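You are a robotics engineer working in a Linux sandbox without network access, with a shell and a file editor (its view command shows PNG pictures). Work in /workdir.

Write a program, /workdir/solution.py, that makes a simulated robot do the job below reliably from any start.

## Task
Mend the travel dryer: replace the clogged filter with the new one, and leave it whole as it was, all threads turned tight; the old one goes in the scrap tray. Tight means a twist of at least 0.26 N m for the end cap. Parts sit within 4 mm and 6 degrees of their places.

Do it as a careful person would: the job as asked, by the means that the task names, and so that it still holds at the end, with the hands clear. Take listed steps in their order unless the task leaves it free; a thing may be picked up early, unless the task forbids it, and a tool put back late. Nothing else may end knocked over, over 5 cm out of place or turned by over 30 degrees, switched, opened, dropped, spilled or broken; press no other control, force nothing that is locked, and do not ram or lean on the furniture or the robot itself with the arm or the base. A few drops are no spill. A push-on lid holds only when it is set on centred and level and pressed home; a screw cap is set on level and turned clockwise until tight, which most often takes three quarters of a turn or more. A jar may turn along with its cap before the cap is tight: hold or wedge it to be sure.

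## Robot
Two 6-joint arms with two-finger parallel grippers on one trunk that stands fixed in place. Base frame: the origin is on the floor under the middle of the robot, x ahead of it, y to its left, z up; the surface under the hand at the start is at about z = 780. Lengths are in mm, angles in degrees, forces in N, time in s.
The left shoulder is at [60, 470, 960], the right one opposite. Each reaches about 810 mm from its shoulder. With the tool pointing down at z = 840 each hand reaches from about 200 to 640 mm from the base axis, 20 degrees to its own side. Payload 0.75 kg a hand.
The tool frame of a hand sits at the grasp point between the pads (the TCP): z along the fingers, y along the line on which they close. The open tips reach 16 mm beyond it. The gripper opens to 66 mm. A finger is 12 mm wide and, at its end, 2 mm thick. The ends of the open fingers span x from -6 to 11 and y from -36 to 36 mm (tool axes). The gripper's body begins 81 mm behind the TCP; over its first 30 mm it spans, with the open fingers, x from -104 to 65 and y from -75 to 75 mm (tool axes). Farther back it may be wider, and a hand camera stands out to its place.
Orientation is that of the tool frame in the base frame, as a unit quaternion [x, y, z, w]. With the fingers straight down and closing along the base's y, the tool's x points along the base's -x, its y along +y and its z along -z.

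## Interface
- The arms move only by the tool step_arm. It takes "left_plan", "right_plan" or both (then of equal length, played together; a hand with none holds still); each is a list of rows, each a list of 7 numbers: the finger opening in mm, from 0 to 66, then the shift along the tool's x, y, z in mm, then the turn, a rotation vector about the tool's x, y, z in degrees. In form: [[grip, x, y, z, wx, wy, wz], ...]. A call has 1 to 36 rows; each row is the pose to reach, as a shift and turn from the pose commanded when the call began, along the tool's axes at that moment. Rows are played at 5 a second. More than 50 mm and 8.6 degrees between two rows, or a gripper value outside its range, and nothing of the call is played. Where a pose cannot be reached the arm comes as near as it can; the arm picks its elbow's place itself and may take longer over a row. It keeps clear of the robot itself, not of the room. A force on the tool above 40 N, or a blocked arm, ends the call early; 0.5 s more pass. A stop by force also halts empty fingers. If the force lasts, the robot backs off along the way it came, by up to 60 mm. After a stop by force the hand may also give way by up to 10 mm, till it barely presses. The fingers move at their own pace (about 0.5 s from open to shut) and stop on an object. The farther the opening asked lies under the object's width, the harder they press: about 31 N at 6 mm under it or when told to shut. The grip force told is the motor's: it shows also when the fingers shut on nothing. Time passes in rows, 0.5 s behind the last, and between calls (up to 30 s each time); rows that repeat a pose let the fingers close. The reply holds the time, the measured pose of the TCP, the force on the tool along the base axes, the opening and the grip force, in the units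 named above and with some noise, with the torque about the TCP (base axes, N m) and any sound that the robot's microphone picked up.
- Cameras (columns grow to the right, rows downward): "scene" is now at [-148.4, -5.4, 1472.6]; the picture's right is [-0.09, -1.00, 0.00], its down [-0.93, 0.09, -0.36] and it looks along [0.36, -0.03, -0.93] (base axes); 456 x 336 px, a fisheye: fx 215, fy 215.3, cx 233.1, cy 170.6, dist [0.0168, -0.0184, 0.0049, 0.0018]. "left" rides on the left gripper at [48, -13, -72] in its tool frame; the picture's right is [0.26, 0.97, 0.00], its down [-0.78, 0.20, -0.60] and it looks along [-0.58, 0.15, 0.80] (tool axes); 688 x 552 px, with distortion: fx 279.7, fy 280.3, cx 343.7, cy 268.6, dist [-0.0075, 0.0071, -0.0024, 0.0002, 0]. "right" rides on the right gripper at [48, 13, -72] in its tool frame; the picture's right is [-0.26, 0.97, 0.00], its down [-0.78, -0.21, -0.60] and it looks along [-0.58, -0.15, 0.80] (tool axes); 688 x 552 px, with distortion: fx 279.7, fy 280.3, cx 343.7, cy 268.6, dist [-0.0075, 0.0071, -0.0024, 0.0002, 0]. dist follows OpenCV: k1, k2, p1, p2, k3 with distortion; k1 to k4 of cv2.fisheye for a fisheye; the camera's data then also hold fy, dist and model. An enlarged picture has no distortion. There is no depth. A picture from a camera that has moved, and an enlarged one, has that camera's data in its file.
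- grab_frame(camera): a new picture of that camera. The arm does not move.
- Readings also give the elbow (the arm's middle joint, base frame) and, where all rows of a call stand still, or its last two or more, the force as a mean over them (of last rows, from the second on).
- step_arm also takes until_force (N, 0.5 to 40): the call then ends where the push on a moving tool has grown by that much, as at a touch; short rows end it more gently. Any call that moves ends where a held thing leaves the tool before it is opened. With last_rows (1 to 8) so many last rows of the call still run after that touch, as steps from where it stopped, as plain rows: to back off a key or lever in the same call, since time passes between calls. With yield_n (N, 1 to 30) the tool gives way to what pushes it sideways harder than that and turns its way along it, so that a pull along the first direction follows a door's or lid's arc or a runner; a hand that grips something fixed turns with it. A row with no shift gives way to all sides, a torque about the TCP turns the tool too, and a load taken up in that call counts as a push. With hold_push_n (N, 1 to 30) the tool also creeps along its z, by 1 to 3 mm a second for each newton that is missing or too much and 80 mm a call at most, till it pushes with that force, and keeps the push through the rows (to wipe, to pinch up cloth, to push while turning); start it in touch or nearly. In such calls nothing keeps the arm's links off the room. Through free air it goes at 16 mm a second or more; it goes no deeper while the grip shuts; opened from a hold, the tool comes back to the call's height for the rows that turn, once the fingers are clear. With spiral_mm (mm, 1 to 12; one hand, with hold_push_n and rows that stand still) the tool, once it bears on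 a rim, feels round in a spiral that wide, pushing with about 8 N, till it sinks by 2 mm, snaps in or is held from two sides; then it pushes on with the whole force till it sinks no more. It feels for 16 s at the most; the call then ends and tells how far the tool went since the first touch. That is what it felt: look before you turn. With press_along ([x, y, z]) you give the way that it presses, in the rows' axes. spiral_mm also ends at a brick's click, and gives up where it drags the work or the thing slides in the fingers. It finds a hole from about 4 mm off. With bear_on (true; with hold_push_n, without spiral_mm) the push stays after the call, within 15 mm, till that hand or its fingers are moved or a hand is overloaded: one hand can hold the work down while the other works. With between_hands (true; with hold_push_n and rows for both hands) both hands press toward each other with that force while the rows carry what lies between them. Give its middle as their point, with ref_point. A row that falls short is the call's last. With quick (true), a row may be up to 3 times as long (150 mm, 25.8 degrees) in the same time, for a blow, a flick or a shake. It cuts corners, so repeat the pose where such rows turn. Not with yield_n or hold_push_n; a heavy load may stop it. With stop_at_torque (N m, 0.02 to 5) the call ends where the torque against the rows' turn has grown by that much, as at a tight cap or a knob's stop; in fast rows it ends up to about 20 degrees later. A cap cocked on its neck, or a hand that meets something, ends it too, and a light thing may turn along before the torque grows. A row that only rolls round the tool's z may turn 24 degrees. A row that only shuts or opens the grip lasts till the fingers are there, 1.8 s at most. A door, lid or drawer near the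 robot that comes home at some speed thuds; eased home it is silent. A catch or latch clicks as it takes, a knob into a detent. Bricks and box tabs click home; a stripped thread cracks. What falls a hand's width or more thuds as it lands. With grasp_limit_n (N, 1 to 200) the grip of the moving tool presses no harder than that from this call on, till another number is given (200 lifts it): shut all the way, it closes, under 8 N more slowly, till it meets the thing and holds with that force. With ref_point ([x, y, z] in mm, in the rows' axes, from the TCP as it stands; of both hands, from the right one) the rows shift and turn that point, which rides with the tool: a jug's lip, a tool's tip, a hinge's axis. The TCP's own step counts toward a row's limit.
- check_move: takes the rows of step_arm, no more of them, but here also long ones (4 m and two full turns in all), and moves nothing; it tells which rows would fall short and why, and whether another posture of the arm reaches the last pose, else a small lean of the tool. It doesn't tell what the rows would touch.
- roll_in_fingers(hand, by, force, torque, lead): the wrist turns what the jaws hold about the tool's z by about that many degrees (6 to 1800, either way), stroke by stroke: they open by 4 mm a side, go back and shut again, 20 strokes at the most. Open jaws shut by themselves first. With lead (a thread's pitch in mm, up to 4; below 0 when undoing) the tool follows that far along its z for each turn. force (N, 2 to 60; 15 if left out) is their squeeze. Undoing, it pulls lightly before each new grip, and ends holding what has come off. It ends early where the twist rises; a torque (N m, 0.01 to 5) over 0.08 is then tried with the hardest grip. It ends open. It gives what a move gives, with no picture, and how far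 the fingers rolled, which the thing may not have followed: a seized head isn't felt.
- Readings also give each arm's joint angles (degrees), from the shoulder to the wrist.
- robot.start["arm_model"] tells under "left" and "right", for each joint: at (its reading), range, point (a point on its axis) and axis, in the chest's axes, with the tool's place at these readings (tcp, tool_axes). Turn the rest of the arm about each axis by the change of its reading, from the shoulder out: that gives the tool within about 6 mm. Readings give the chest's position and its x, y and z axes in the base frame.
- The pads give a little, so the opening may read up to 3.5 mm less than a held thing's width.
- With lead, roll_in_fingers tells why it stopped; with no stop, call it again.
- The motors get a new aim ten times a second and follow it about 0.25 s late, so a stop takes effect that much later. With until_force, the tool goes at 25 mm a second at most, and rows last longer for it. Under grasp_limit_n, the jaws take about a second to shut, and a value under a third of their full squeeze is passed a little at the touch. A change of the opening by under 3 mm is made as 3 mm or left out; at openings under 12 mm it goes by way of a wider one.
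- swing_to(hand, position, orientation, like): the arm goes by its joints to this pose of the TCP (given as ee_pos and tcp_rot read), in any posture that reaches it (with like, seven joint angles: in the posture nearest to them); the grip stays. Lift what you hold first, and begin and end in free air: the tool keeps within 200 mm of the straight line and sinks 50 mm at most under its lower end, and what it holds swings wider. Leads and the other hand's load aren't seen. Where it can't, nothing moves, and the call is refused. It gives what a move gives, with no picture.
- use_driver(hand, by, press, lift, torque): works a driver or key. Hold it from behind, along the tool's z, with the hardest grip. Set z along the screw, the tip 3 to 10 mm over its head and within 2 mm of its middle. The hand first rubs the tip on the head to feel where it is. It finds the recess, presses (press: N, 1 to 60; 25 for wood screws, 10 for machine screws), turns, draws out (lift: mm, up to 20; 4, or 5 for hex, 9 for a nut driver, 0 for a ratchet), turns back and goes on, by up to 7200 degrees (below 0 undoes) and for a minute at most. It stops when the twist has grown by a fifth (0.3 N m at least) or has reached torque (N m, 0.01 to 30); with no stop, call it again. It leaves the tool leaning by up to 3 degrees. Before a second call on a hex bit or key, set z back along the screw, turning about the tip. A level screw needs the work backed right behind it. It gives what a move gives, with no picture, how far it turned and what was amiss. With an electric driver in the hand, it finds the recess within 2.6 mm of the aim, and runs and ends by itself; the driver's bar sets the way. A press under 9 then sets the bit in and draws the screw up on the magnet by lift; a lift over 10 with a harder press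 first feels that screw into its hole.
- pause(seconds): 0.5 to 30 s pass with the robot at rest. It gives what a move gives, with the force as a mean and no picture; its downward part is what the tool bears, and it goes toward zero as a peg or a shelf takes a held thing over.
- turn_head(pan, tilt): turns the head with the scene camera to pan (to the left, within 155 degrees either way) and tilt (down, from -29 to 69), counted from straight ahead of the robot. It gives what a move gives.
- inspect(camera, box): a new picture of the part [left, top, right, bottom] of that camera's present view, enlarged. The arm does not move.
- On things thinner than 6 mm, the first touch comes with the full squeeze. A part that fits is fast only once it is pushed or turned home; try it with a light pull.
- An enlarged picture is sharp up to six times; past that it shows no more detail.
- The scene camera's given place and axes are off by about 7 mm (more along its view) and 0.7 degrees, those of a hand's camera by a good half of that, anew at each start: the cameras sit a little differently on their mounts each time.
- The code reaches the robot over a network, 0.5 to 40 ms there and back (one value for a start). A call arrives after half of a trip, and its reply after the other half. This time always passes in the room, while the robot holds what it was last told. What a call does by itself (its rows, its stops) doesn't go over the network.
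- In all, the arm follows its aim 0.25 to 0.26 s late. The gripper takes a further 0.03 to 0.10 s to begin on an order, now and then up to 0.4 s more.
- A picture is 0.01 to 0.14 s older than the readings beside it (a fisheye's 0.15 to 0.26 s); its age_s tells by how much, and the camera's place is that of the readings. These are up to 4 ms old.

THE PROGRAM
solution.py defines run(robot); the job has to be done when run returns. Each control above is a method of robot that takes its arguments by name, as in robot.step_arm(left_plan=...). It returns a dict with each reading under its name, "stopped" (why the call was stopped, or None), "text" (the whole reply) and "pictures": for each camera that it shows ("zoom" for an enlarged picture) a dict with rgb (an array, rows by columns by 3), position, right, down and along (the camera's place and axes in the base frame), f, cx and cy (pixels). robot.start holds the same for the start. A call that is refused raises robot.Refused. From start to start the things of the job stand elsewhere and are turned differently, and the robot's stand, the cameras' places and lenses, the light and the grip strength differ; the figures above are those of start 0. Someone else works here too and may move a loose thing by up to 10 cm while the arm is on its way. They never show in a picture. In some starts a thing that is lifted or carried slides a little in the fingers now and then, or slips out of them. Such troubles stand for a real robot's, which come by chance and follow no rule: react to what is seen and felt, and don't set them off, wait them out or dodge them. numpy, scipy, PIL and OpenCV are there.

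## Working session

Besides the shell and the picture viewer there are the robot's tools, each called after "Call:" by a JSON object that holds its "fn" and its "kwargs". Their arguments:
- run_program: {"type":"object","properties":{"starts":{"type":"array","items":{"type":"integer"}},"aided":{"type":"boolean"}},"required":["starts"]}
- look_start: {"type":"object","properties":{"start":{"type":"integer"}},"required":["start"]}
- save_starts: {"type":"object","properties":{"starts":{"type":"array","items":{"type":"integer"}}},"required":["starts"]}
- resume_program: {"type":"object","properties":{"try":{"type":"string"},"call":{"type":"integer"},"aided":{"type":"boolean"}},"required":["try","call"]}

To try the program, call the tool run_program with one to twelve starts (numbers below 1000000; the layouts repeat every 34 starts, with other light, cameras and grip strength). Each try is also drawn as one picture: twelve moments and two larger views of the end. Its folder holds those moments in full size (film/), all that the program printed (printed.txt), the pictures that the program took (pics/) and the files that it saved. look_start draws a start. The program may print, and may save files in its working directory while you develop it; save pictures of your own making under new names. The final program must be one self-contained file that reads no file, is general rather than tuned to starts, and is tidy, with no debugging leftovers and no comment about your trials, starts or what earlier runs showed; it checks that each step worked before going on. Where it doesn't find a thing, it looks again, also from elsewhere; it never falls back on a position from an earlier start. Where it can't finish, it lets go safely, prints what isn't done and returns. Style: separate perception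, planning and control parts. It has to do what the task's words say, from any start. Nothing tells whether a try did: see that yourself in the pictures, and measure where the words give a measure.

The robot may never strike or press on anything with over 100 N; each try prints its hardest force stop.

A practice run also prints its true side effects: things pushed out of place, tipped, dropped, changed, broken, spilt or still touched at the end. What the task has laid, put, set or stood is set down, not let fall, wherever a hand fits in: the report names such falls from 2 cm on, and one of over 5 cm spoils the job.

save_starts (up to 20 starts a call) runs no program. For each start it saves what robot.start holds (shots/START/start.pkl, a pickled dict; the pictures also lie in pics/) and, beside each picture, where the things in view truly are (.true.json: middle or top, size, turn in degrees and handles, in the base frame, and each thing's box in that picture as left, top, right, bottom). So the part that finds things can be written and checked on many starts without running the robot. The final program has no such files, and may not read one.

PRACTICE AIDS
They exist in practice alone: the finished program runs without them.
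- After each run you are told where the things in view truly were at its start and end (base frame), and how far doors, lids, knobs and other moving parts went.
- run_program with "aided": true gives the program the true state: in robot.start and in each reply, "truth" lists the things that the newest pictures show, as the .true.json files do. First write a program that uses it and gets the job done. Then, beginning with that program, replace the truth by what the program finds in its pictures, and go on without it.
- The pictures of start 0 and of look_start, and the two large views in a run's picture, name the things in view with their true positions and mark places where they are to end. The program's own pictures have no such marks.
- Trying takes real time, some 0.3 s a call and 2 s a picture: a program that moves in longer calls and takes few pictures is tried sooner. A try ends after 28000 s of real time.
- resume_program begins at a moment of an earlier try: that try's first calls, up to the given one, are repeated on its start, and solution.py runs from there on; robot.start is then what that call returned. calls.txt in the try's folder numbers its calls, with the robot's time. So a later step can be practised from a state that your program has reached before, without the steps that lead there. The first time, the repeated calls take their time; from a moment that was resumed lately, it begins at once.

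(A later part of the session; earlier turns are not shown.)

```bash
cd /workdir && cat dev/p_job.py
```

```text
# ======================================================================================================================
# The job
# ======================================================================================================================

MENDED = [NEW_FILTER, COVER, CAP]
THREAD_TURN = 360 * THREAD_LENGTH / PITCH
TIGHT = 0.40                            # N m as read, for at least 0.26 in truth
FIRM = 40
OVERVIEW = (160, -520), (700, 640)
LOOKOUTS = (380, 60), (380, 330), (380, -210), (540, 200), (540, -100), (330, 520), (330, -420)
SURE = 0.45                             # quality of a fit that shows a part to be there
LIKELY = 0.3                            # and of one that bears out a thing where it is expected
MOST_TROUBLES = 12


class Bench:
    """What is known of the things on the table, and the close looks that keep it up to date."""

    def __init__(self):
        self.fitted = [OLD_FILTER, COVER, CAP]      # innermost first
        self.loose = {}                             # placed shapes of the other parts, as far as they are known
        self.lost = {NEW_FILTER: None}              # where the rest were last seen
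        self.dryer = self.handle = None             # the top of the dryer's body, and the way its handle points
        self.top = self.dryer_in_top = self.tray_in_top = None

    @property
    def shift(self):
        """From places in the head's top view to places as the hand that last saw the dryer has them."""
        return (self.dryer - self.dryer_in_top) * [1, 1, 0]

    @property
    def tray(self):
        return self.tray_in_top + self.shift

    @property
    def obstacles(self):
        return dryer_obstacle(self.dryer, self.handle)

    @property
    def askew(self):
        """The parts that lie on the dryer without being fitted."""
        return [part for part, place in self.loose.items() if place.origin[2] > BODY_TOP - 20]

    def place_of(self, part):
        if part in self.fitted:
            return Placed(part.shape, self.dryer + part.seat * UP, UP)
        return self.loose[part]

    def parking(self, side, lean, part):
        taken = [place.origin - self.shift for place in self.loose.values()]
        spots = [(merit, spot + self.shift) for merit, spot in parking_spots(self.top, self.dryer_in_top, taken)]
        return plan_parking(side, lean, part, spots, self.obstacles)

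    def forget(self, part):
        if part in self.fitted:
            self.fitted.remove(part)
        self.loose.pop(part, None)

    def lose(self, part, point):
        self.forget(part)
        self.lost[part] = point

    def size_up(self, arm):
        """Find the dryer as it stands freely, and with it the hand's tilt. Returns the view and the fit."""
        view = arm.look(self.dryer)
        fit = locate_whole_dryer(view, Placed(BODY, [*self.dryer[:2], BODY_TOP], UP), (45, 18, 12))
        if fit.quality < LIKELY:
            arm.tilt = np.zeros(3)
            raise Trouble("the dryer isn't where it was")
        self.dryer = arm.learn_tilt(fit).origin
        return view, fit

    def check_fitted(self, view, dryer):
        """Make sure that the outermost part on the dryer is the one it should be."""
        if self.fitted and locate_on_dryer(view, dryer, self.fitted[-1]).quality < SURE:
            missing = self.fitted[-1]
            self.lose(missing, self.dryer)
            raise Trouble(f"the {missing.name} isn't on the dryer")

    def see_dryer(self, view, fitted, leeway, rise=0.0):
        """Fit the dryer from near by, and follow it as it rocks in its stand."""
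        fit = locate_dryer(view, Placed(BODY, self.dryer + rise * UP, UP), fitted, leeway)
        if fit.quality < 0.2:
            raise Trouble("the dryer isn't where it was")
        self.dryer = np.append(fit.at(THREAD_TOP)[:2], self.dryer[2])
        return fit

    def see_part(self, arm, part, radius):
        known = self.place_of(part)
        view = arm.look(known.at(part.height / 2))
        if part in self.fitted:
            fit = locate_on_dryer(view, self.see_dryer(view, self.fitted, (radius, 4, 2)), part)
        else:
            guess = Placed(part.shape, known.origin, known.axis if part in self.askew else UP)
            fit = self.loose[part] = locate(view, guess, (radius, min(radius, 15), 8))
        if fit.quality < (SURE if part in self.fitted else LIKELY):
            self.lose(part, known.origin)
            raise Trouble(f"the {part.name} isn't where it was")
        return fit

    def see_cap(self, arm, cap):
        """The cap on its thread, between the open fingers."""
        view = arm.look(cap.origin)
        cap = locate(view, Placed(CAP.shape, cap.origin, UP), (8, 7, 7))
        if cap.quality < SURE:
            raise Trouble("the end cap isn't seen on its thread")
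        return cap

    @staticmethod
    def see_held(arm, point=None, zoom=2.0):
        """Find how the held part lies in the fingers. Returns the view."""
        if not arm.holds:
            raise Trouble(f"the {arm.part.name} has slipped out")
        view = arm.look(arm.carried.at(arm.part.height / 2) if point is None else point, zoom)
        fit = locate(view, arm.carried, (10, 10, 20))
        if fit.quality < LIKELY:
            raise Trouble(f"the {arm.part.name} isn't seen in the fingers")
        arm.held = fit.relative_to(*arm.pose)
        view.blockers.append(fit)
        return view

    def see_tray(self, arm):
        """The middle of the tray's floor, under the held part."""
        middle = follow_tray(arm.look(self.tray, 1), self.tray)
        if middle is None:
            raise Trouble("the scrap tray isn't where it was")
        return middle

    def held_over_dryer(self, arm, leeway=(4, 2.5, 1), rise=0.0):
        """Look at the held part and the dryer together. Returns how far it is off the axis and over the body."""
        view = self.see_held(arm, (arm.carried.origin + self.dryer) / 2, 1.7)
        dryer = self.see_dryer(view, [part for part in self.fitted if part is not arm.part], leeway, rise)
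        return level_distance(arm.carried.origin, self.dryer), arm.carried.origin[2] - dryer.origin[2]


class Job:
    """The steps of the job. Each starts and ends with empty hands, so that any of them can be tried again."""

    def __init__(self, robot):
        self.rig = Rig(robot)
        self.arms = {side: Arm(self.rig, side) for side in SHOULDERS}
        self.bench = Bench()
        self.scrapped = self.tight = self.cocked = False
        self.screwed = THREAD_TURN      # how far the cap is turned onto its thread

    # Looking over the table

    def use(self, side):
        """This arm, with the other one out of its way."""
        for other in self.arms.values():
            if other.side != side:
                other.withdraw()
        return self.arms[side]

    def overviews(self, near=None):
        """Top views of the table: the head's, then those of the hands, beginning over this point."""
        yield self.bench.top
        for place in ([] if near is None else [near[:2]]) + list(LOOKOUTS):
            point = np.append(place, TABLE)
            for side in nearest_first(point):
                if not self.arms[side].part and in_reach(side, *lookout(side, point)):
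                    arm = self.use(side)
                    arm.travel(*lookout(side, point))
                    yield TopView([arm.look(point, 1)], *OVERVIEW)

    def look_for(self, name, finder):
        for top in self.overviews():
            found = finder(top)
            if found is not None:
                return top, found
        raise Trouble(f"the {name} isn't found")

    def survey(self):
        bench = self.bench
        for arm in self.arms.values():
            arm.withdraw()
        self.rig.call("turn_head", pan=4, tilt=52)
        wide = View(self.rig.picture("scene"))
        tiles = [View(self.rig.picture("scene", wide.project([390, y, TABLE + 20]), np.full(2, 120), wide.size))
                 for y in (-280, 60, 400)]
        bench.top = TopView(tiles, *OVERVIEW)
        for arm in self.arms.values():
            if arm.camera is None:
                arm.calibrate()
        bench.tray_in_top = self.look_for("scrap tray", find_tray)[1]
        top, dryer = self.look_for("dryer", lambda top: find_dryer(top, bench.fitted))
        bench.handle = find_handle(top, dryer)
        if bench.dryer is None or level_distance(dryer.origin, bench.dryer_in_top) > 10:
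            bench.dryer = dryer.origin
        bench.dryer_in_top = dryer.origin

    def size_up(self, stance):
        """Look the dryer over with this hand, from a place that is true to the stance."""
        arm = self.use(stance.side)
        for _ in range(4):
            aimed = self.bench.dryer + THREAD_TOP * UP
            arm.travel(*Stance(stance.side, stance.lean).vantage(aimed))
            view, dryer = self.bench.size_up(arm)
            if level_distance(self.bench.dryer, aimed) < 12 and angle_between(dryer.axis, UP) < 2:
                break
        return view, dryer

    def search(self, part):
        """Find a part whose place isn't known."""
        last = self.bench.lost[part]
        by_dryer = last is not None and level_distance(last, self.bench.dryer) < 60
        if not (by_dryer and self.search_dryer(part) or self.search_table(part, last)):
            raise Trouble(f"the {part.name} isn't found")
        del self.bench.lost[part]

    def search_dryer(self, part):
        bench, side = self.bench, nearest_first(self.bench.dryer)[0]
        if locate_on_dryer(*self.size_up(Stance(side, 25)), part).quality > SURE:
            bench.fitted.append(part)
            return True
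        guess = Placed(part.shape, bench.dryer + (THREAD_TOP - 8) * UP, UP)
        fit = locate_askew(self.arms[side].look(guess.origin), guess, 20)
        if fit.quality > SURE + 0.1:
            bench.loose[part] = fit
        return part in bench.loose

    def search_table(self, part, near):
        """Go to each thing that looks like the part from afar, and make sure of it from near by."""
        bench = self.bench
        others = [place.origin for place in bench.loose.values()]
        for top in self.overviews(near):
            for guess in find_parts(top, part, near):
                if top is bench.top:
                    guess.origin += bench.shift
                stance = plan_carry(guess.at(part.pinch), guess.at(part.pinch), bench.obstacles)
                if stance is None or any(level_distance(guess.origin, other) < 30 for other in others):
                    continue
                arm = self.use(stance.side)
                arm.travel(*stance.vantage(guess.at(part.pinch)))
                fit = identify(arm.look(guess.at(part.height / 2)), guess, (35, 15, 8))
                if fit.shape is part.shape and fit.quality > SURE - 0.05:
                    bench.loose[part] = fit
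                    return True
                others.append(guess.origin)
        return False

    # Taking and putting

    def reach_round(self, stance, part):
        """Bring the open fingers round a part. Returns the arm, and the part as seen from near by."""
        bench, arm = self.bench, self.use(stance.side)
        if part in bench.fitted:
            bench.check_fitted(*self.size_up(stance))
        else:
            for _ in range(3):
                aimed = bench.place_of(part).at(part.pinch)
                arm.travel(*stance.vantage(aimed))
                if level_distance(bench.see_part(arm, part, 35).at(part.pinch), aimed) < 15:
                    break
        point = bench.place_of(part).at(part.pinch)
        arm.go(*stance.pose(point + 40 * UP))
        arm.creep(*stance.pose(point + 24 * UP))
        seen = bench.see_part(arm, part, 7)
        if not arm.lower(*stance.pose(seen.at(part.pinch)), 2.2):
            raise Trouble(f"the fingers don't get round the {part.name}")
        return arm, seen

    def lift(self, arm):
        self.bench.forget(arm.part)
        self.draw_off(arm)
        arm.rise(arm.pose[0][2] + 35)
        self.bench.see_held(arm)

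    def draw_off(self, arm):
        """Draw a held part that is round the spigot straight off it."""
        origin = arm.carried.origin
        way = self.bench.dryer[2] + THREAD_TOP + 6 - origin[2]
        if level_distance(origin, self.bench.dryer) < 40 and 0 < way < 50:
            tcp, axes = arm.pose
            if not arm.creep(tcp + way * UP, axes):
                raise Trouble(f"the {arm.part.name} doesn't come off")

    def take(self, part, stance):
        arm, seen = self.reach_round(stance, part)
        arm.grip(part, seen, part.squeeze)
        self.lift(arm)
        return arm

    def carry_stance(self, part, target):
        stance = plan_carry(self.bench.place_of(part).at(part.pinch), target + part.pinch * UP, self.bench.obstacles)
        if stance is None:
            raise Trouble(f"no hand can carry the {part.name} there")
        return stance

    def hover(self, arm, spot):
        """Carry the held part to a little over a spot. Returns the stance in which it can be set down there."""
        rating = rated_stance(arm.side, arm.lean, spot + arm.part.pinch * UP, self.bench.obstacles)
        if rating is None:
            raise Trouble(f"the {arm.part.name} can't be set down there")
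        arm.travel(*arm.holding_pose(rating[1], spot + 42 * UP))
        self.bench.see_held(arm)
        return rating[1]

    def set_down(self, arm, stance, spot):
        bench, part = self.bench, arm.part
        if level_distance(arm.carried.origin, spot) > 12:
            arm.go(*arm.holding_pose(stance, spot + 38 * UP), 8)
        arm.go(*arm.holding_pose(stance, spot + 20 * UP), 8)
        if not arm.touch_down(50, 4) or not arm.holds or arm.carried.origin[2] > spot[2] + 12:
            raise Trouble(f"the {part.name} doesn't come to stand")
        bench.loose[part] = arm.carried
        arm.open(min(part.width + 10, OPEN))
        arm.rise(arm.pose[0][2] + 50)
        arm.open()
        bench.see_part(arm, part, 10)

    def park(self, arm):
        spot = self.bench.parking(arm.side, arm.lean, arm.part)
        if spot is None:
            raise Trouble(f"there is no room for the {arm.part.name}")
        self.set_down(arm, self.hover(arm, spot), spot)

    def bring(self, part, stance):
        """Fetch a part and lower it over the spigot till it bears."""
        bench = self.bench
        bench.check_fitted(*self.size_up(stance))
        arm = self.take(part, stance)

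        def pose(height):
            if abs(arm.lean - stance.lean) > 10:
                raise Trouble(f"the {part.name} has turned in the fingers")
            return arm.holding_pose(Stance(arm.side, arm.lean), bench.dryer + height * UP)

        arm.travel(*pose(THREAD_TOP + 50))
        bench.held_over_dryer(arm)
        arm.go(*pose(THREAD_TOP + 32))
        arm.creep(*pose(THREAD_TOP + 16))
        bench.held_over_dryer(arm)
        arm.lower(*pose(THREAD_TOP + 2), 1.3)
        if part is not CAP:
            arm.creep(*pose(part.seat + 3))
        arm.touch_down(25, 4)
        aside, height = bench.held_over_dryer(arm)
        if aside > 3 or height > part.seat + 6 + THREAD_LENGTH * (part is CAP):
            raise Trouble(f"the {part.name} doesn't go on")
        bench.fitted.append(part)
        return arm

    # The cover and the filters

    def take_off(self, part):
        point = self.bench.place_of(part).at(part.pinch)
        for lean in (20, 30, 10, 40):
            for side in nearest_first(point):
                if (rated_stance(side, lean, point, self.bench.obstacles)
                        and self.bench.parking(side, lean, part) is not None):
                    return self.park(self.take(part, Stance(side, lean)))
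        raise Trouble(f"there is no room for the {part.name}")

    def scrap_filter(self):
        bench = self.bench
        if level_distance(bench.place_of(OLD_FILTER).origin, bench.tray) > TRAY_SIZE.min() / 2:
            arm = self.take(OLD_FILTER, self.carry_stance(OLD_FILTER, bench.tray))
            stance = self.hover(arm, bench.tray)
            self.set_down(arm, stance, bench.see_tray(arm))
        self.scrapped = True

    def fit(self, part):
        arm = self.bring(part, self.carry_stance(part, self.bench.dryer))
        arm.open()
        arm.rise(arm.pose[0][2] + 50)
        self.bench.see_part(arm, part, 6)

    # The cap

    def strokes(self, suits=lambda stance: True):
        tilts = {side: arm.correction(self.bench.dryer) for side, arm in self.arms.items()}
        for stance, sweep in plan_strokes(self.bench.dryer + (CAP.seat + CAP.pinch) * UP, tilts):
            if suits(stance):
                return stance, sweep
        raise Trouble("no hand can turn the end cap")

    def grip_anew(self, arm, stance, cap, squeeze):
        """Swing the open fingers round the cap to this stance, centre them and grip. Returns the cap as seen."""
        arm.spin(stance.swivel - arm.swivel, stance.upright)
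        cap = self.bench.see_cap(arm, cap)
        goal, axes = stance.pose(cap.at(CAP.pinch))
        for _ in range(3):
            tcp, present = arm.pose
            error = cap.at(CAP.pinch) - tcp - present @ PINCH
            slant = swing(present @ stance.upright, UP)
            centred = np.linalg.norm(error[:2]) < 2.5 and error[2] < 5 and np.linalg.norm(slant) < 3
            if centred and error[2] > -2.5:
                break
            if stance.lean and abs(stance.swivel) > 20:
                # Arriving by the same swing each time leaves the joints' friction as it was.
                arm.spin(-0.5 * stance.swivel, stance.upright, error, slant)
                arm.spin(0.5 * stance.swivel, stance.upright)
                continue
            if not centred:
                arm.go(goal + 25 * UP, axes)
            arm.creep(goal, axes)
        arm.grip(CAP, cap, squeeze)
        return cap

    def turn_cap(self, arm, angle, axis, pace, torque):
        """Turn the gripped cap along its thread, till it takes this torque. Returns whether it did."""
        before = arm.swivel
        stopped = arm.spin(angle, axis, PITCH * angle / 360 * UP, pace=pace, stop_at_torque=torque)
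        self.screwed -= arm.swivel - before
        return bool(stopped)

    def comes_off(self, arm):
        """Lift the cap a little. Where the dryer comes along, set it back."""
        tcp, axes = arm.pose
        arm.creep(tcp + 6 * UP, axes)
        if self.bench.held_over_dryer(arm, (8, 9, 3), 5)[1] > CAP.seat + THREAD_LENGTH + 3:
            return True
        arm.touch_down(40, 3)
        return False

    def unscrew(self):
        bench = self.bench
        stance, sweep = self.strokes(lambda stance: bench.parking(stance.side, stance.lean, CAP) is not None)
        arm, cap = self.reach_round(stance, CAP)
        for stroke in range(int(THREAD_TURN / sweep)):
            cap = self.grip_anew(arm, Stance(stance.side, stance.lean, -sweep), cap, FIRM)
            if stroke == 0 and self.screwed > 90:
                self.turn_cap(arm, 25, stance.upright, 5, 0.8)
            stopped = self.turn_cap(arm, sweep - arm.swivel, stance.upright, 9, 0.2)
            if (stopped or self.screwed < 90) and self.comes_off(arm):
                self.screwed, self.cocked = 0.0, False
                self.lift(arm)
                return self.park(arm)
            arm.open()
        raise Trouble("the end cap doesn't come off")

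    def screw_on(self):
        bench = self.bench
        if CAP in bench.fitted:
            stance, sweep = self.strokes()
            arm, cap = self.reach_round(stance, CAP)
            arm.grip(CAP, cap, CAP.squeeze)
        else:
            point = bench.place_of(CAP).at(CAP.pinch)
            stance, sweep = self.strokes(lambda stance: rated_stance(stance.side, stance.lean, point, bench.obstacles))
            arm = self.bring(CAP, rated_stance(stance.side, stance.lean, point, bench.obstacles)[1])
        stopped = self.turn_cap(arm, -min(sweep, 90) - arm.swivel, arm.pose[1].T @ UP, 9, 0.15)
        for _ in range(int(THREAD_TURN / sweep)):
            cap = arm.carried
            arm.open()
            if not stopped:
                self.grip_anew(arm, Stance(stance.side, stance.lean, sweep), cap, CAP.squeeze)
                stopped = self.turn_cap(arm, -sweep - arm.swivel, stance.upright, 9, 0.15)
                continue
            self.grip_anew(arm, Stance(stance.side, stance.lean, 10), cap, FIRM)
            if self.tighten(arm, stance):
                arm.open()
                arm.rise(arm.pose[0][2] + 50)
                bench.check_fitted(*self.size_up(stance))
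                self.tight = True
                return
            stopped = False
        raise Trouble("the end cap doesn't get tight")

    def tighten(self, arm, stance):
        """Turn the gripped cap on in small steps. Returns whether it got tight."""
        for _ in range(20):
            self.turn_cap(arm, -1.5, stance.upright, 9, 2 * TIGHT)
            if self.screwed < THREAD_TURN - 360 and arm.twist > TIGHT / 2:
                self.cocked = True
                raise Trouble("the end cap binds before it is down")
            if arm.twist > TIGHT:
                return True
        return False

    # The whole

    def next_step(self):
        """Do the next thing that is missing."""
        bench, fitted = self.bench, self.bench.fitted
        holding = [arm for arm in self.arms.values() if arm.part]
        wrong = fitted != MENDED[:len(fitted)]
        if holding:
            self.park(holding[0])
        elif bench.lost:
            self.search(next(iter(bench.lost)))
        elif bench.askew:
            self.take_off(bench.askew[0])
        elif CAP in fitted and (wrong or self.cocked):
            self.unscrew()
        elif wrong and fitted != [OLD_FILTER]:
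            self.take_off(fitted[-1])
        elif not self.scrapped:
            self.scrap_filter()
        elif len(fitted) < 2:
            self.fit(MENDED[len(fitted)])
        else:
            self.screw_on()

    def get_clear(self):
        """After a trouble: let go of what is on the dryer or has slipped out, and keep the rest."""
        for arm in self.arms.values():
            if arm.part and arm.part not in self.bench.fitted:
                if arm.holds:
                    self.draw_off(arm)
                    continue
                self.bench.lose(arm.part, arm.pose[0])
            if arm.opening < OPEN:
                arm.open()

    def put_down(self, arm):
        """Get rid of a held part: on a parking place, or else on whatever is under the hand's place of rest."""
        if arm.part and not attempt(self.park, arm) and arm.part:
            arm.withdraw()
            arm.touch_down(arm.pose[0][2] - TABLE, 4)
            arm.open()

    def undone(self):
        steps = {"the clogged filter isn't in the scrap tray": self.scrapped,
                 **{f"the {part.name} isn't fitted": part in self.bench.fitted for part in MENDED},
                 "the end cap isn't tight": self.tight}
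        return [step for step, done in steps.items() if not done]

    def work(self):
        self.get_clear()
        self.survey()
        while not self.tight:
            self.next_step()

    def do(self):
        for _ in range(MOST_TROUBLES):
            if attempt(self.work):
                break
        attempt(self.get_clear)
        for arm in self.arms.values():
            attempt(self.put_down, arm)
            attempt(arm.withdraw)
        print("Not done: " + "; ".join(self.undone()) + "." if self.undone() else "The dryer is mended.")


def attempt(step, *arguments):
    """Returns whether the step went without trouble."""
    try:
        step(*arguments)
    except Trouble as trouble:
        print(f"Trouble: {trouble}.")
        return False
    return True


def run(robot):
    Job(robot).do()
```

```bash
cd /workdir && cat dev/p_head.py dev/p_view.py dev/p_finger.py dev/p_round.py
```

```text
from dataclasses import dataclass

import cv2
import numpy as np
from scipy.spatial.transform import Rotation

UP = np.array([0.0, 0.0, 1.0])


def unit(v):
    return np.asarray(v, float) / np.linalg.norm(v)


def turn(vector):
    """Rotation matrix of a rotation vector in degrees."""
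    return Rotation.from_rotvec(np.asarray(vector, float), degrees=True).as_matrix()


def turn_vector(matrix):
    return Rotation.from_matrix(matrix).as_rotvec(degrees=True)


def swing(a, b):
    """Rotation vector (degrees) of the shortest turn from direction a to direction b."""
    normal = np.cross(a, b)
    sine = np.linalg.norm(normal)
    return normal * np.degrees(np.arctan2(sine, np.dot(a, b))) / max(sine, 1e-12)


def angle_between(a, b):
    return float(np.linalg.norm(swing(a, b)))


def circle(radius, count):
    """Points on a level circle round the origin."""
    angles = np.linspace(0, 2 * np.pi, count, endpoint=False)
    return radius * np.column_stack([np.cos(angles), np.sin(angles), 0 * angles])


def level_distance(a, b):
    return float(np.linalg.norm((np.asarray(a) - b)[:2]))


def frame_about(axis):
    """Rotation matrix whose third column is the axis."""
    x = unit(np.cross(np.eye(3)[np.argmin(np.abs(axis))], axis))
    return np.column_stack([x, np.cross(axis, x), axis])


class View:
    """A picture with its camera model, placed in the base frame or in a tool frame."""

    def __init__(self, picture, position=None, axes=None):
        self.rgb = np.asarray(picture["rgb"], np.float32)
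        self.position = np.array(picture["position"] if position is None else position, float)
        self.axes = picture_axes(picture) if axes is None else axes
        self.focal = np.array([picture["f"], picture.get("fy", picture["f"])], float)
        self.centre = np.array([picture["cx"], picture["cy"]], float)
        self.dist = picture.get("dist")
        self.fisheye = picture.get("model") == "fisheye"
        self.size = np.array(self.rgb.shape[1::-1])
        self.blockers = []
        self.smooth = cv2.GaussianBlur(self.rgb, (0, 0), 0.8)
        self.grey = self.smooth.mean(axis=2)
        self.red = self.smooth[..., 0] - self.smooth[..., 1]

    def project(self, points):
        local = (np.asarray(points, float) - self.position) @ self.axes.T
        xy, depth = local[..., :2], local[..., 2:]
        radius = np.maximum(np.linalg.norm(xy, axis=-1, keepdims=True), 1e-9)
        if self.fisheye:
            theta = np.arctan2(radius, depth)
            xy = xy / radius * theta * np.polyval([*self.dist[::-1], 1], theta ** 2)
        else:
            xy = xy / np.maximum(depth, 1.0)
            if self.dist is not None:
                k1, k2, p1, p2 = self.dist[:4]
                x, y = xy[..., :1], xy[..., 1:]
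                r2 = np.minimum(x * x + y * y, 4.0)
                xy = xy * (1 + k1 * r2 + k2 * r2 * r2) + np.concatenate(
                    [2 * p1 * x * y + p2 * (r2 + 2 * x * x), p1 * (r2 + 2 * y * y) + 2 * p2 * x * y], -1)
        return self.centre + self.focal * xy

    def rays(self, pixels):
        """Unit directions through pixels."""
        xy = ((np.asarray(pixels, float) - self.centre) / self.focal).reshape(-1, 1, 2)
        if self.dist is not None:
            undistort = cv2.fisheye.undistortPoints if self.fisheye else cv2.undistortPoints
            xy = undistort(xy, np.eye(3), np.asarray(self.dist, float))
        rays = np.column_stack([xy.reshape(-1, 2), np.ones(len(xy))]) @ self.axes
        return (rays / np.linalg.norm(rays, axis=1, keepdims=True)).reshape(np.shape(pixels)[:-1] + (3,))

    def contains(self, pixels, margin=3):
        return np.all((pixels > margin) & (pixels < self.size - 1 - margin), axis=-1)

    def shows(self, points):
        """Which points lie in the picture with nothing known in front of them."""
        seen = self.contains(self.project(points))
        for blocker in self.blockers:
            seen &= ~blocker.hides(points, self)
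        return seen

    def normals(self, points, tangents, outwards):
        """Pixels of edge points, and the edges' unit normals there, pointing to the outward side."""
        pixels = self.project(points)
        along = self.project(points + 0.05 * tangents) - pixels
        normals = np.column_stack([-along[:, 1], along[:, 0]])
        normals /= np.maximum(np.linalg.norm(normals, axis=1, keepdims=True), 1e-9)
        side = np.sum(normals * (self.project(points + 0.05 * outwards) - pixels), axis=1)
        return pixels, normals * np.where(side < 0, -1.0, 1.0)[:, None]

    def jacobian(self, points, normals, pivot):
        """How far the points move along the normals (pixels) per mm of shift and per degree about the pivot."""
        pixels = self.project(points)
        shift = np.column_stack([np.sum((self.project(points + step) - pixels) * normals, axis=1) * 100
                                 for step in np.eye(3) * 0.01])
        return np.hstack([shift, np.cross(points - pivot, shift) * np.pi / 180])


def picture_axes(picture):
    return Rotation.from_matrix([picture["right"], picture["down"], picture["along"]]).as_matrix()


def sample(image, pixels):
    """Bilinear values of an image at an array of pixels."""
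    grid = np.asarray(pixels, np.float32).reshape(len(pixels), -1, 2)
    values = cv2.remap(image, grid, None, cv2.INTER_LINEAR, borderMode=cv2.BORDER_REPLICATE)
    return values.reshape(np.shape(pixels)[:-1] + image.shape[2:])


# What changes across an edge, seen from inside outward.
ANY, DARK_INSIDE, RED_INSIDE, RED_OUTSIDE = range(4)


def edge_response(cue, grey_step, red_step):
    signed = (cue == DARK_INSIDE) * grey_step + (1.0 * (cue == RED_OUTSIDE) - (cue == RED_INSIDE)) * red_step
    return signed + (cue == ANY) * np.sqrt(grey_step ** 2 + 0.5 * red_step ** 2)


def find_edges(view, pixels, normals, cues, reach):
    """Offset along each normal to the best matching edge within reach, and that edge's contrast."""
    offsets = np.arange(-reach - 2.0, reach + 2.01, 0.5)
    tangents = np.column_stack([-normals[:, 1], normals[:, 0]])
    grid = (pixels[:, None, None] + offsets[None, :, None, None] * normals[:, None, None]
            + np.array([-2.0, -1.0, 0.0, 1.0, 2.0])[None, None, :, None] * tangents[:, None, None])
    grey, red = (sample(image, grid).mean(axis=2) for image in (view.grey, view.red))
    response = edge_response(cues[:, None], grey[:, 4:] - grey[:, :-4], red[:, 4:] - red[:, :-4])
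    offsets, level = offsets[2:-2], grey[:, 2:-2] + 25
    middle = response[:, 1:-1]
    peak = (middle >= response[:, :-2]) & (middle > response[:, 2:])
    merit = np.sqrt(np.clip(middle / level[:, 1:-1], 0, 0.4)) * np.exp(-0.5 * (offsets[1:-1] / reach) ** 2) * peak
    rows, best = np.arange(len(pixels)), merit.argmax(axis=1) + 1
    before, at, after = (response[rows, best + k] for k in (-1, 0, 1))
    fraction = np.clip(0.5 * (after - before) / np.maximum(2 * at - before - after, 1e-6), -0.5, 0.5)
    contrast = np.where(merit.max(axis=1) > 0, at / level[rows, best], 0.0)
    return offsets[best] + 0.5 * fraction, contrast


def robust_step(jacobian, offsets, weights, scale, prior_weight, prior_pull):
    """Gauss-Newton step that discounts offsets beyond the scale, with a diagonal prior."""
    step = np.zeros(jacobian.shape[1])
    for _ in range(4):
        w = weights / (1 + ((offsets - jacobian @ step) / scale) ** 2) ** 2 / max(scale, 1.0) ** 2
        step = np.linalg.solve(jacobian.T @ (jacobian * w[:, None]) + np.diag(prior_weight),
                               jacobian.T @ (w * offsets) + prior_weight * prior_pull)
    return step


# Outline of the finger on the tool's +y side, with y counted from its pad: start, end, outward direction.
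FINGER_EDGES = [((8.89, 3.17, 14.92), (16.64, 19.02, -22.74), (1, 0, 0)),
                ((9.62, -0.06, 15.92), (-0.91, -0.06, 15.96), (0, -1, 0.3)),
                ((-0.91, -0.06, 15.96), (-22.23, 5.88, -42.74), (-1, -1, 0))]
FINGER_HULL = np.array([[11, -0.5, 17], [-2, -0.5, 17], [11, 4, 17], [-2, 4, 17],
                        [21, 0, -40], [21, 32, -40], [-24, 4, -45], [-24, 25, -45]], float)
TIP_REACH = 16.0


def finger_points(local, opening, side):
    return (np.asarray(local, float) + [0, opening / 2, 0]) * [1, side, 1]


def finger_outline(opening):
    points, tangents, outwards = [], [], []
    for side in (-1, 1):
        for (start, end, outward), fractions in zip(FINGER_EDGES, (
                np.linspace(0.04, 0.9, 24), np.linspace(0.2, 0.85, 10), np.linspace(0.04, 0.9, 24))):
            start, end = finger_points(start, opening, side), finger_points(end, opening, side)
            points.append(start + np.outer(fractions, end - start))
            tangents.append(np.tile(unit(end - start), (len(fractions), 1)))
            outwards.append(np.tile(np.multiply(outward, [1, side, 1]), (len(fractions), 1)))
    return np.vstack(points), np.vstack(tangents), np.vstack(outwards)


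def calibrate_mount(view, opening):
    """Move a tool-frame view till the open fingers' outline fits. Returns the share of it that was matched."""
    points, tangents, outwards = finger_outline(opening)
    given_position, given_axes = view.position.copy(), view.axes.copy()
    normals = view.normals(points, tangents, outwards)[1]
    shade = cv2.GaussianBlur(np.log(view.grey + 10), (0, 0), view.focal[0] / 140)
    across, along = np.arange(-9, 9.1, 1.0), np.arange(-14, 14.1, 3.5)
    shifts = np.stack(np.meshgrid(across, across, along), -1).reshape(-1, 3) @ view.axes
    pixels = view.project(points[None] - shifts[:, None])
    gap = normals * view.focal[0] / 95
    contrast = np.clip(sample(shade, pixels + gap) - sample(shade, pixels - gap), -0.3, 0.6)
    view.position = given_position + shifts[np.argmax((contrast * view.contains(pixels)).sum(axis=1))]
    cues = np.full(len(points), DARK_INSIDE)
    for reach in (10, 8, 6, 4, 3, 2, 2):
        pixels, normals = view.normals(points, tangents, outwards)
        offsets, contrast = find_edges(view, pixels, normals, cues, reach)
        seen = view.contains(pixels) & (contrast > 0.08)
        pull = np.r_[given_position - view.position, turn_vector(given_axes.T @ view.axes)]
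        step = robust_step(-view.jacobian(points, normals, view.position), offsets, seen * 1.0, reach / 3,
                           np.array([0.02, 0.02, 0.02, 1.5, 1.5, 1.5]), pull)
        view.position = view.position + step[:3]
        view.axes = view.axes @ turn(step[3:]).T
    return float(np.mean((seen & (np.abs(offsets) < 1.0))[view.contains(pixels)]))


class Fingers:
    """A hand's fingers, as something that hides things from its camera."""

    def __init__(self, tcp, axes, opening):
        self.tcp, self.axes, self.opening = tcp, axes, opening

    def hides(self, points, view):
        pixels = view.project(points)
        hidden = np.zeros(len(points), bool)
        for side in (-1, 1):
            corners = view.project(self.tcp + finger_points(FINGER_HULL, self.opening, side) @ self.axes.T)
            hull = cv2.convexHull(corners.astype(np.float32))
            for i in np.flatnonzero(side * (points - self.tcp) @ self.axes[:, 1] > self.opening / 2 - 1.0):
                hidden[i] |= cv2.pointPolygonTest(hull, tuple(map(float, pixels[i])), True) > -4
        return hidden

class Shape:
    """A body of revolution about z.

    rims: circles (radius, z, cue); walls: conical outlines (r0, z0, r1, z1, cue);
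    solids: tubes (bore radius, r0, z0, r1, z1) that hide what lies behind them.
    """

    def __init__(self, rims=(), walls=(), solids=()):
        self.rims, self.walls, self.solids = list(rims), list(walls), list(solids)

    def raised(self, dz):
        return Shape([(r, z + dz, cue) for r, z, cue in self.rims],
                     [(r0, z0 + dz, r1, z1 + dz, cue) for r0, z0, r1, z1, cue in self.walls],
                     [(bore, r0, z0 + dz, r1, z1 + dz) for bore, r0, z0, r1, z1 in self.solids])

    def __add__(self, other):
        return Shape(self.rims + other.rims, self.walls + other.walls, self.solids + other.solids)

    def hides(self, points, eye):
        """Which lines of sight from the eye to the points (own frame) cross a solid."""
        sight = eye - points
        rise = np.where(np.abs(sight[:, 2]) < 1e-6, 1e-6, sight[:, 2])
        nearest = -np.sum(points[:, :2] * sight[:, :2], axis=1) / np.maximum(np.sum(sight[:, :2] ** 2, axis=1), 1e-9)
        hidden = np.zeros(len(points), bool)
        for bore, r0, z0, r1, z1 in self.solids:
            ends = np.clip([(z0 + 0.05 - points[:, 2]) / rise, (z1 - 0.05 - points[:, 2]) / rise], 0, 1)
            first, last = ends.min(axis=0), ends.max(axis=0)
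            probes = points + np.array([first, last, np.clip(nearest, first, last)])[..., None] * sight
            radii = np.hypot(probes[..., 0], probes[..., 1])
            inside = radii < np.interp(probes[..., 2], [z0, z1], [r0, r1]) - 0.05
            hidden |= (last > first) & inside.any(axis=0) & (radii.max(axis=0) > bore + 0.05)
        return hidden

    def outline(self, eye):
        """Edge points seen from the eye (own frame), with tangents, outward directions and cues."""
        bearing, distance = np.arctan2(eye[1], eye[0]), max(np.hypot(eye[0], eye[1]), 1e-6)
        pieces = []
        for radius, z, cue in self.rims:
            phi = bearing + np.linspace(0, 2 * np.pi, int(radius * 2.5) + 12, endpoint=False)
            radial = np.column_stack([np.cos(phi), np.sin(phi), 0 * phi])
            pieces.append((radial * radius + UP * z, np.cross(UP, radial), radial, cue))
        for r0, z0, r1, z1, cue in self.walls:
            t = np.tile(np.linspace(0.15, 0.85, int(abs(z1 - z0) / 2.5) + 1), 2)
            radius, z, slope = r0 + t * (r1 - r0), z0 + t * (z1 - z0), (r1 - r0) / (z1 - z0)
            cosine = (radius + slope * (eye[2] - z)) / distance
            phi = bearing + np.arccos(np.clip(cosine, -1, 1)) * np.repeat([-1, 1], len(t) // 2)
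            radial = np.column_stack([np.cos(phi), np.sin(phi), 0 * phi])
            keep = np.abs(cosine) < 0.95
            pieces.append(((radial * radius[:, None] + np.outer(z, UP))[keep], (radial * slope + UP)[keep],
                           radial[keep], cue))
        points, tangents, outwards = (np.vstack([piece[k] for piece in pieces]) for k in range(3))
        cues = np.concatenate([np.full(len(piece[0]), piece[3]) for piece in pieces])
        seen = ~self.hides(points, eye)
        return points[seen], tangents[seen], outwards[seen], cues[seen]


class Placed:
    """A shape at a place: its origin, its axis, and how well a picture bore it out (0 to 1)."""

    def __init__(self, shape, origin, axis, quality=0.0):
        self.shape, self.origin, self.axis = shape, np.array(origin, float), unit(axis)
        self.quality = quality

    def at(self, height):
        return self.origin + height * self.axis

    def moved(self, shift, axes):
        return Placed(self.shape, shift + axes @ self.origin, axes @ self.axis, self.quality)

    def relative_to(self, tcp, axes):
        return self.moved(-axes.T @ tcp, axes.T)

    def hides(self, points, view):
        frame = frame_about(self.axis)
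        return self.shape.hides((points - self.origin) @ frame, (view.position - self.origin) @ frame)

    def edges(self, view):
        frame = frame_about(self.axis)
        points, tangents, outwards, cues = self.shape.outline((view.position - self.origin) @ frame)
        points = points @ frame.T + self.origin
        pixels, normals = view.normals(points, tangents @ frame.T, outwards @ frame.T)
        keep = view.shows(points)
        return points[keep], pixels[keep], normals[keep], cues[keep]


COARSE, FINE = (9, 7, 5, 4, 3, 2, 2), (6, 4, 3, 2, 2)       # how far edges are sought in the rounds of a fit, in pixels


def best_fit(fits):
    return max(fits, key=lambda fit: fit.quality)


def refine(view, start, guess, leeway, reaches):
    """Pull a placed shape onto the picture's edges.

    The leeway (sideways and in height in mm, tilt in degrees) is how far it may lie from the guess.
    """
    fit = Placed(start.shape, start.origin, start.axis)
    stiffness = 30 / np.repeat(leeway, (2, 1, 3)) ** 2
    for reach in reaches:
        points, pixels, normals, cues = fit.edges(view)
        if len(points) < 20:
            return Placed(fit.shape, guess.origin, guess.axis)
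        offsets, contrast = find_edges(view, pixels, normals, cues, reach)
        weights = np.clip((contrast - 0.02) / 0.06, 0, 1)
        fit.quality = float(np.mean(weights * np.exp(-0.5 * (offsets / 0.9) ** 2)))
        pull = np.r_[guess.origin - fit.origin, swing(fit.axis, guess.axis)]
        step = robust_step(view.jacobian(points, normals, fit.origin), offsets, weights, reach / 2, stiffness, pull)
        fit.origin, fit.axis = fit.origin + step[:3], turn(step[3:]) @ fit.axis
    off = level_distance(fit.origin, guess.origin), abs(fit.origin[2] - guess.origin[2]), angle_between(fit.axis, guess.axis)
    return fit if np.all(np.subtract(off, leeway) < 1) else Placed(fit.shape, guess.origin, guess.axis)


def likely_places(view, guess, radius, depth, count):
    """The placings within radius (across the picture) and depth (along the sight) whose outline meets most edges."""
    sight = guess.origin - view.position
    distance = np.linalg.norm(sight)
    shrink = max(1.0, 0.8 * view.focal[0] / distance)
    shifts = np.arange(-int(radius), int(radius) + 1.0)
    grey, red = (cv2.GaussianBlur(cv2.resize(image, None, fx=1 / shrink, fy=1 / shrink, interpolation=cv2.INTER_AREA),
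                                  (0, 0), 0.8) for image in (view.grey, view.red))
    slopes = np.pad([cv2.Sobel(image, cv2.CV_32F, *order) / 4 / (grey + 25)
                     for image in (grey, red) for order in ((1, 0), (0, 1))], ((0, 0), (1, 1), (1, 1)))
    found = []
    for further in np.linspace(-depth, depth, 2 * int(depth / distance / 0.045) + 3):
        trial = Placed(guess.shape, guess.origin + sight / distance * further, guess.axis)
        points, pixels, normals, cues = trial.edges(view)
        scales = view.focal[0] / ((points - view.position) @ view.axes[2])
        score = np.zeros((len(shifts), len(shifts)), np.float32)
        for pixel, scale, (nx, ny), cue in zip(pixels, scales, normals, cues):
            columns, rows = ((pixel[:, None] + scale * shifts + 0.5) / shrink + 1).astype(int)
            gx, gy, rx, ry = slopes.take(rows, axis=1, mode="clip").take(columns, axis=2, mode="clip")
            across = edge_response(cue, gx * nx + gy * ny, rx * nx + ry * ny)
            score += np.clip(across - 0.5 * np.abs(gx * ny - gy * nx), -0.03, 0.12)
        score = cv2.GaussianBlur(score, (0, 0), 0.7) / max(len(pixels), 30)
        peaks = np.argwhere(score == cv2.dilate(score, np.ones((7, 7))))
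        for row, column in peaks[np.argsort(-score[tuple(peaks.T)])[:count]]:
            origin = trial.origin + shifts[[column, row]] @ view.axes[:2]
            found.append((score[row, column], Placed(guess.shape, origin, guess.axis)))
    return [placed for _, placed in sorted(found, key=lambda item: -item[0])[:count]]


def locate(view, guess, leeway, count=5):
    """Best fit of a shape within a leeway of a guess."""
    def best_from(starts, reaches):
        return best_fit(refine(view, start, guess, leeway, reaches) for start in starts)

    likely = likely_places(view, guess, leeway[0] + leeway[1] / 2, leeway[1] + leeway[0] / 4, count)
    best = best_from([guess] + likely, COARSE)
    sight = unit(best.origin - view.position)
    up = unit(best.axis - sight * (best.axis @ sight))
    for _ in range(3):
        # Rims that lie close together are easily mistaken for each other, so try the neighbouring places too.
        before = best.quality
        nudges = [0 * up, 2 * up, -2 * up, 4 * sight + up, 4 * sight - up, -4 * sight + up, -4 * sight - up]
        near = best_from([Placed(best.shape, best.origin + nudge, best.axis) for nudge in nudges], FINE)
        best = best_fit([near, best])
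        if best.quality < before + 0.03:
            break
    return best
```

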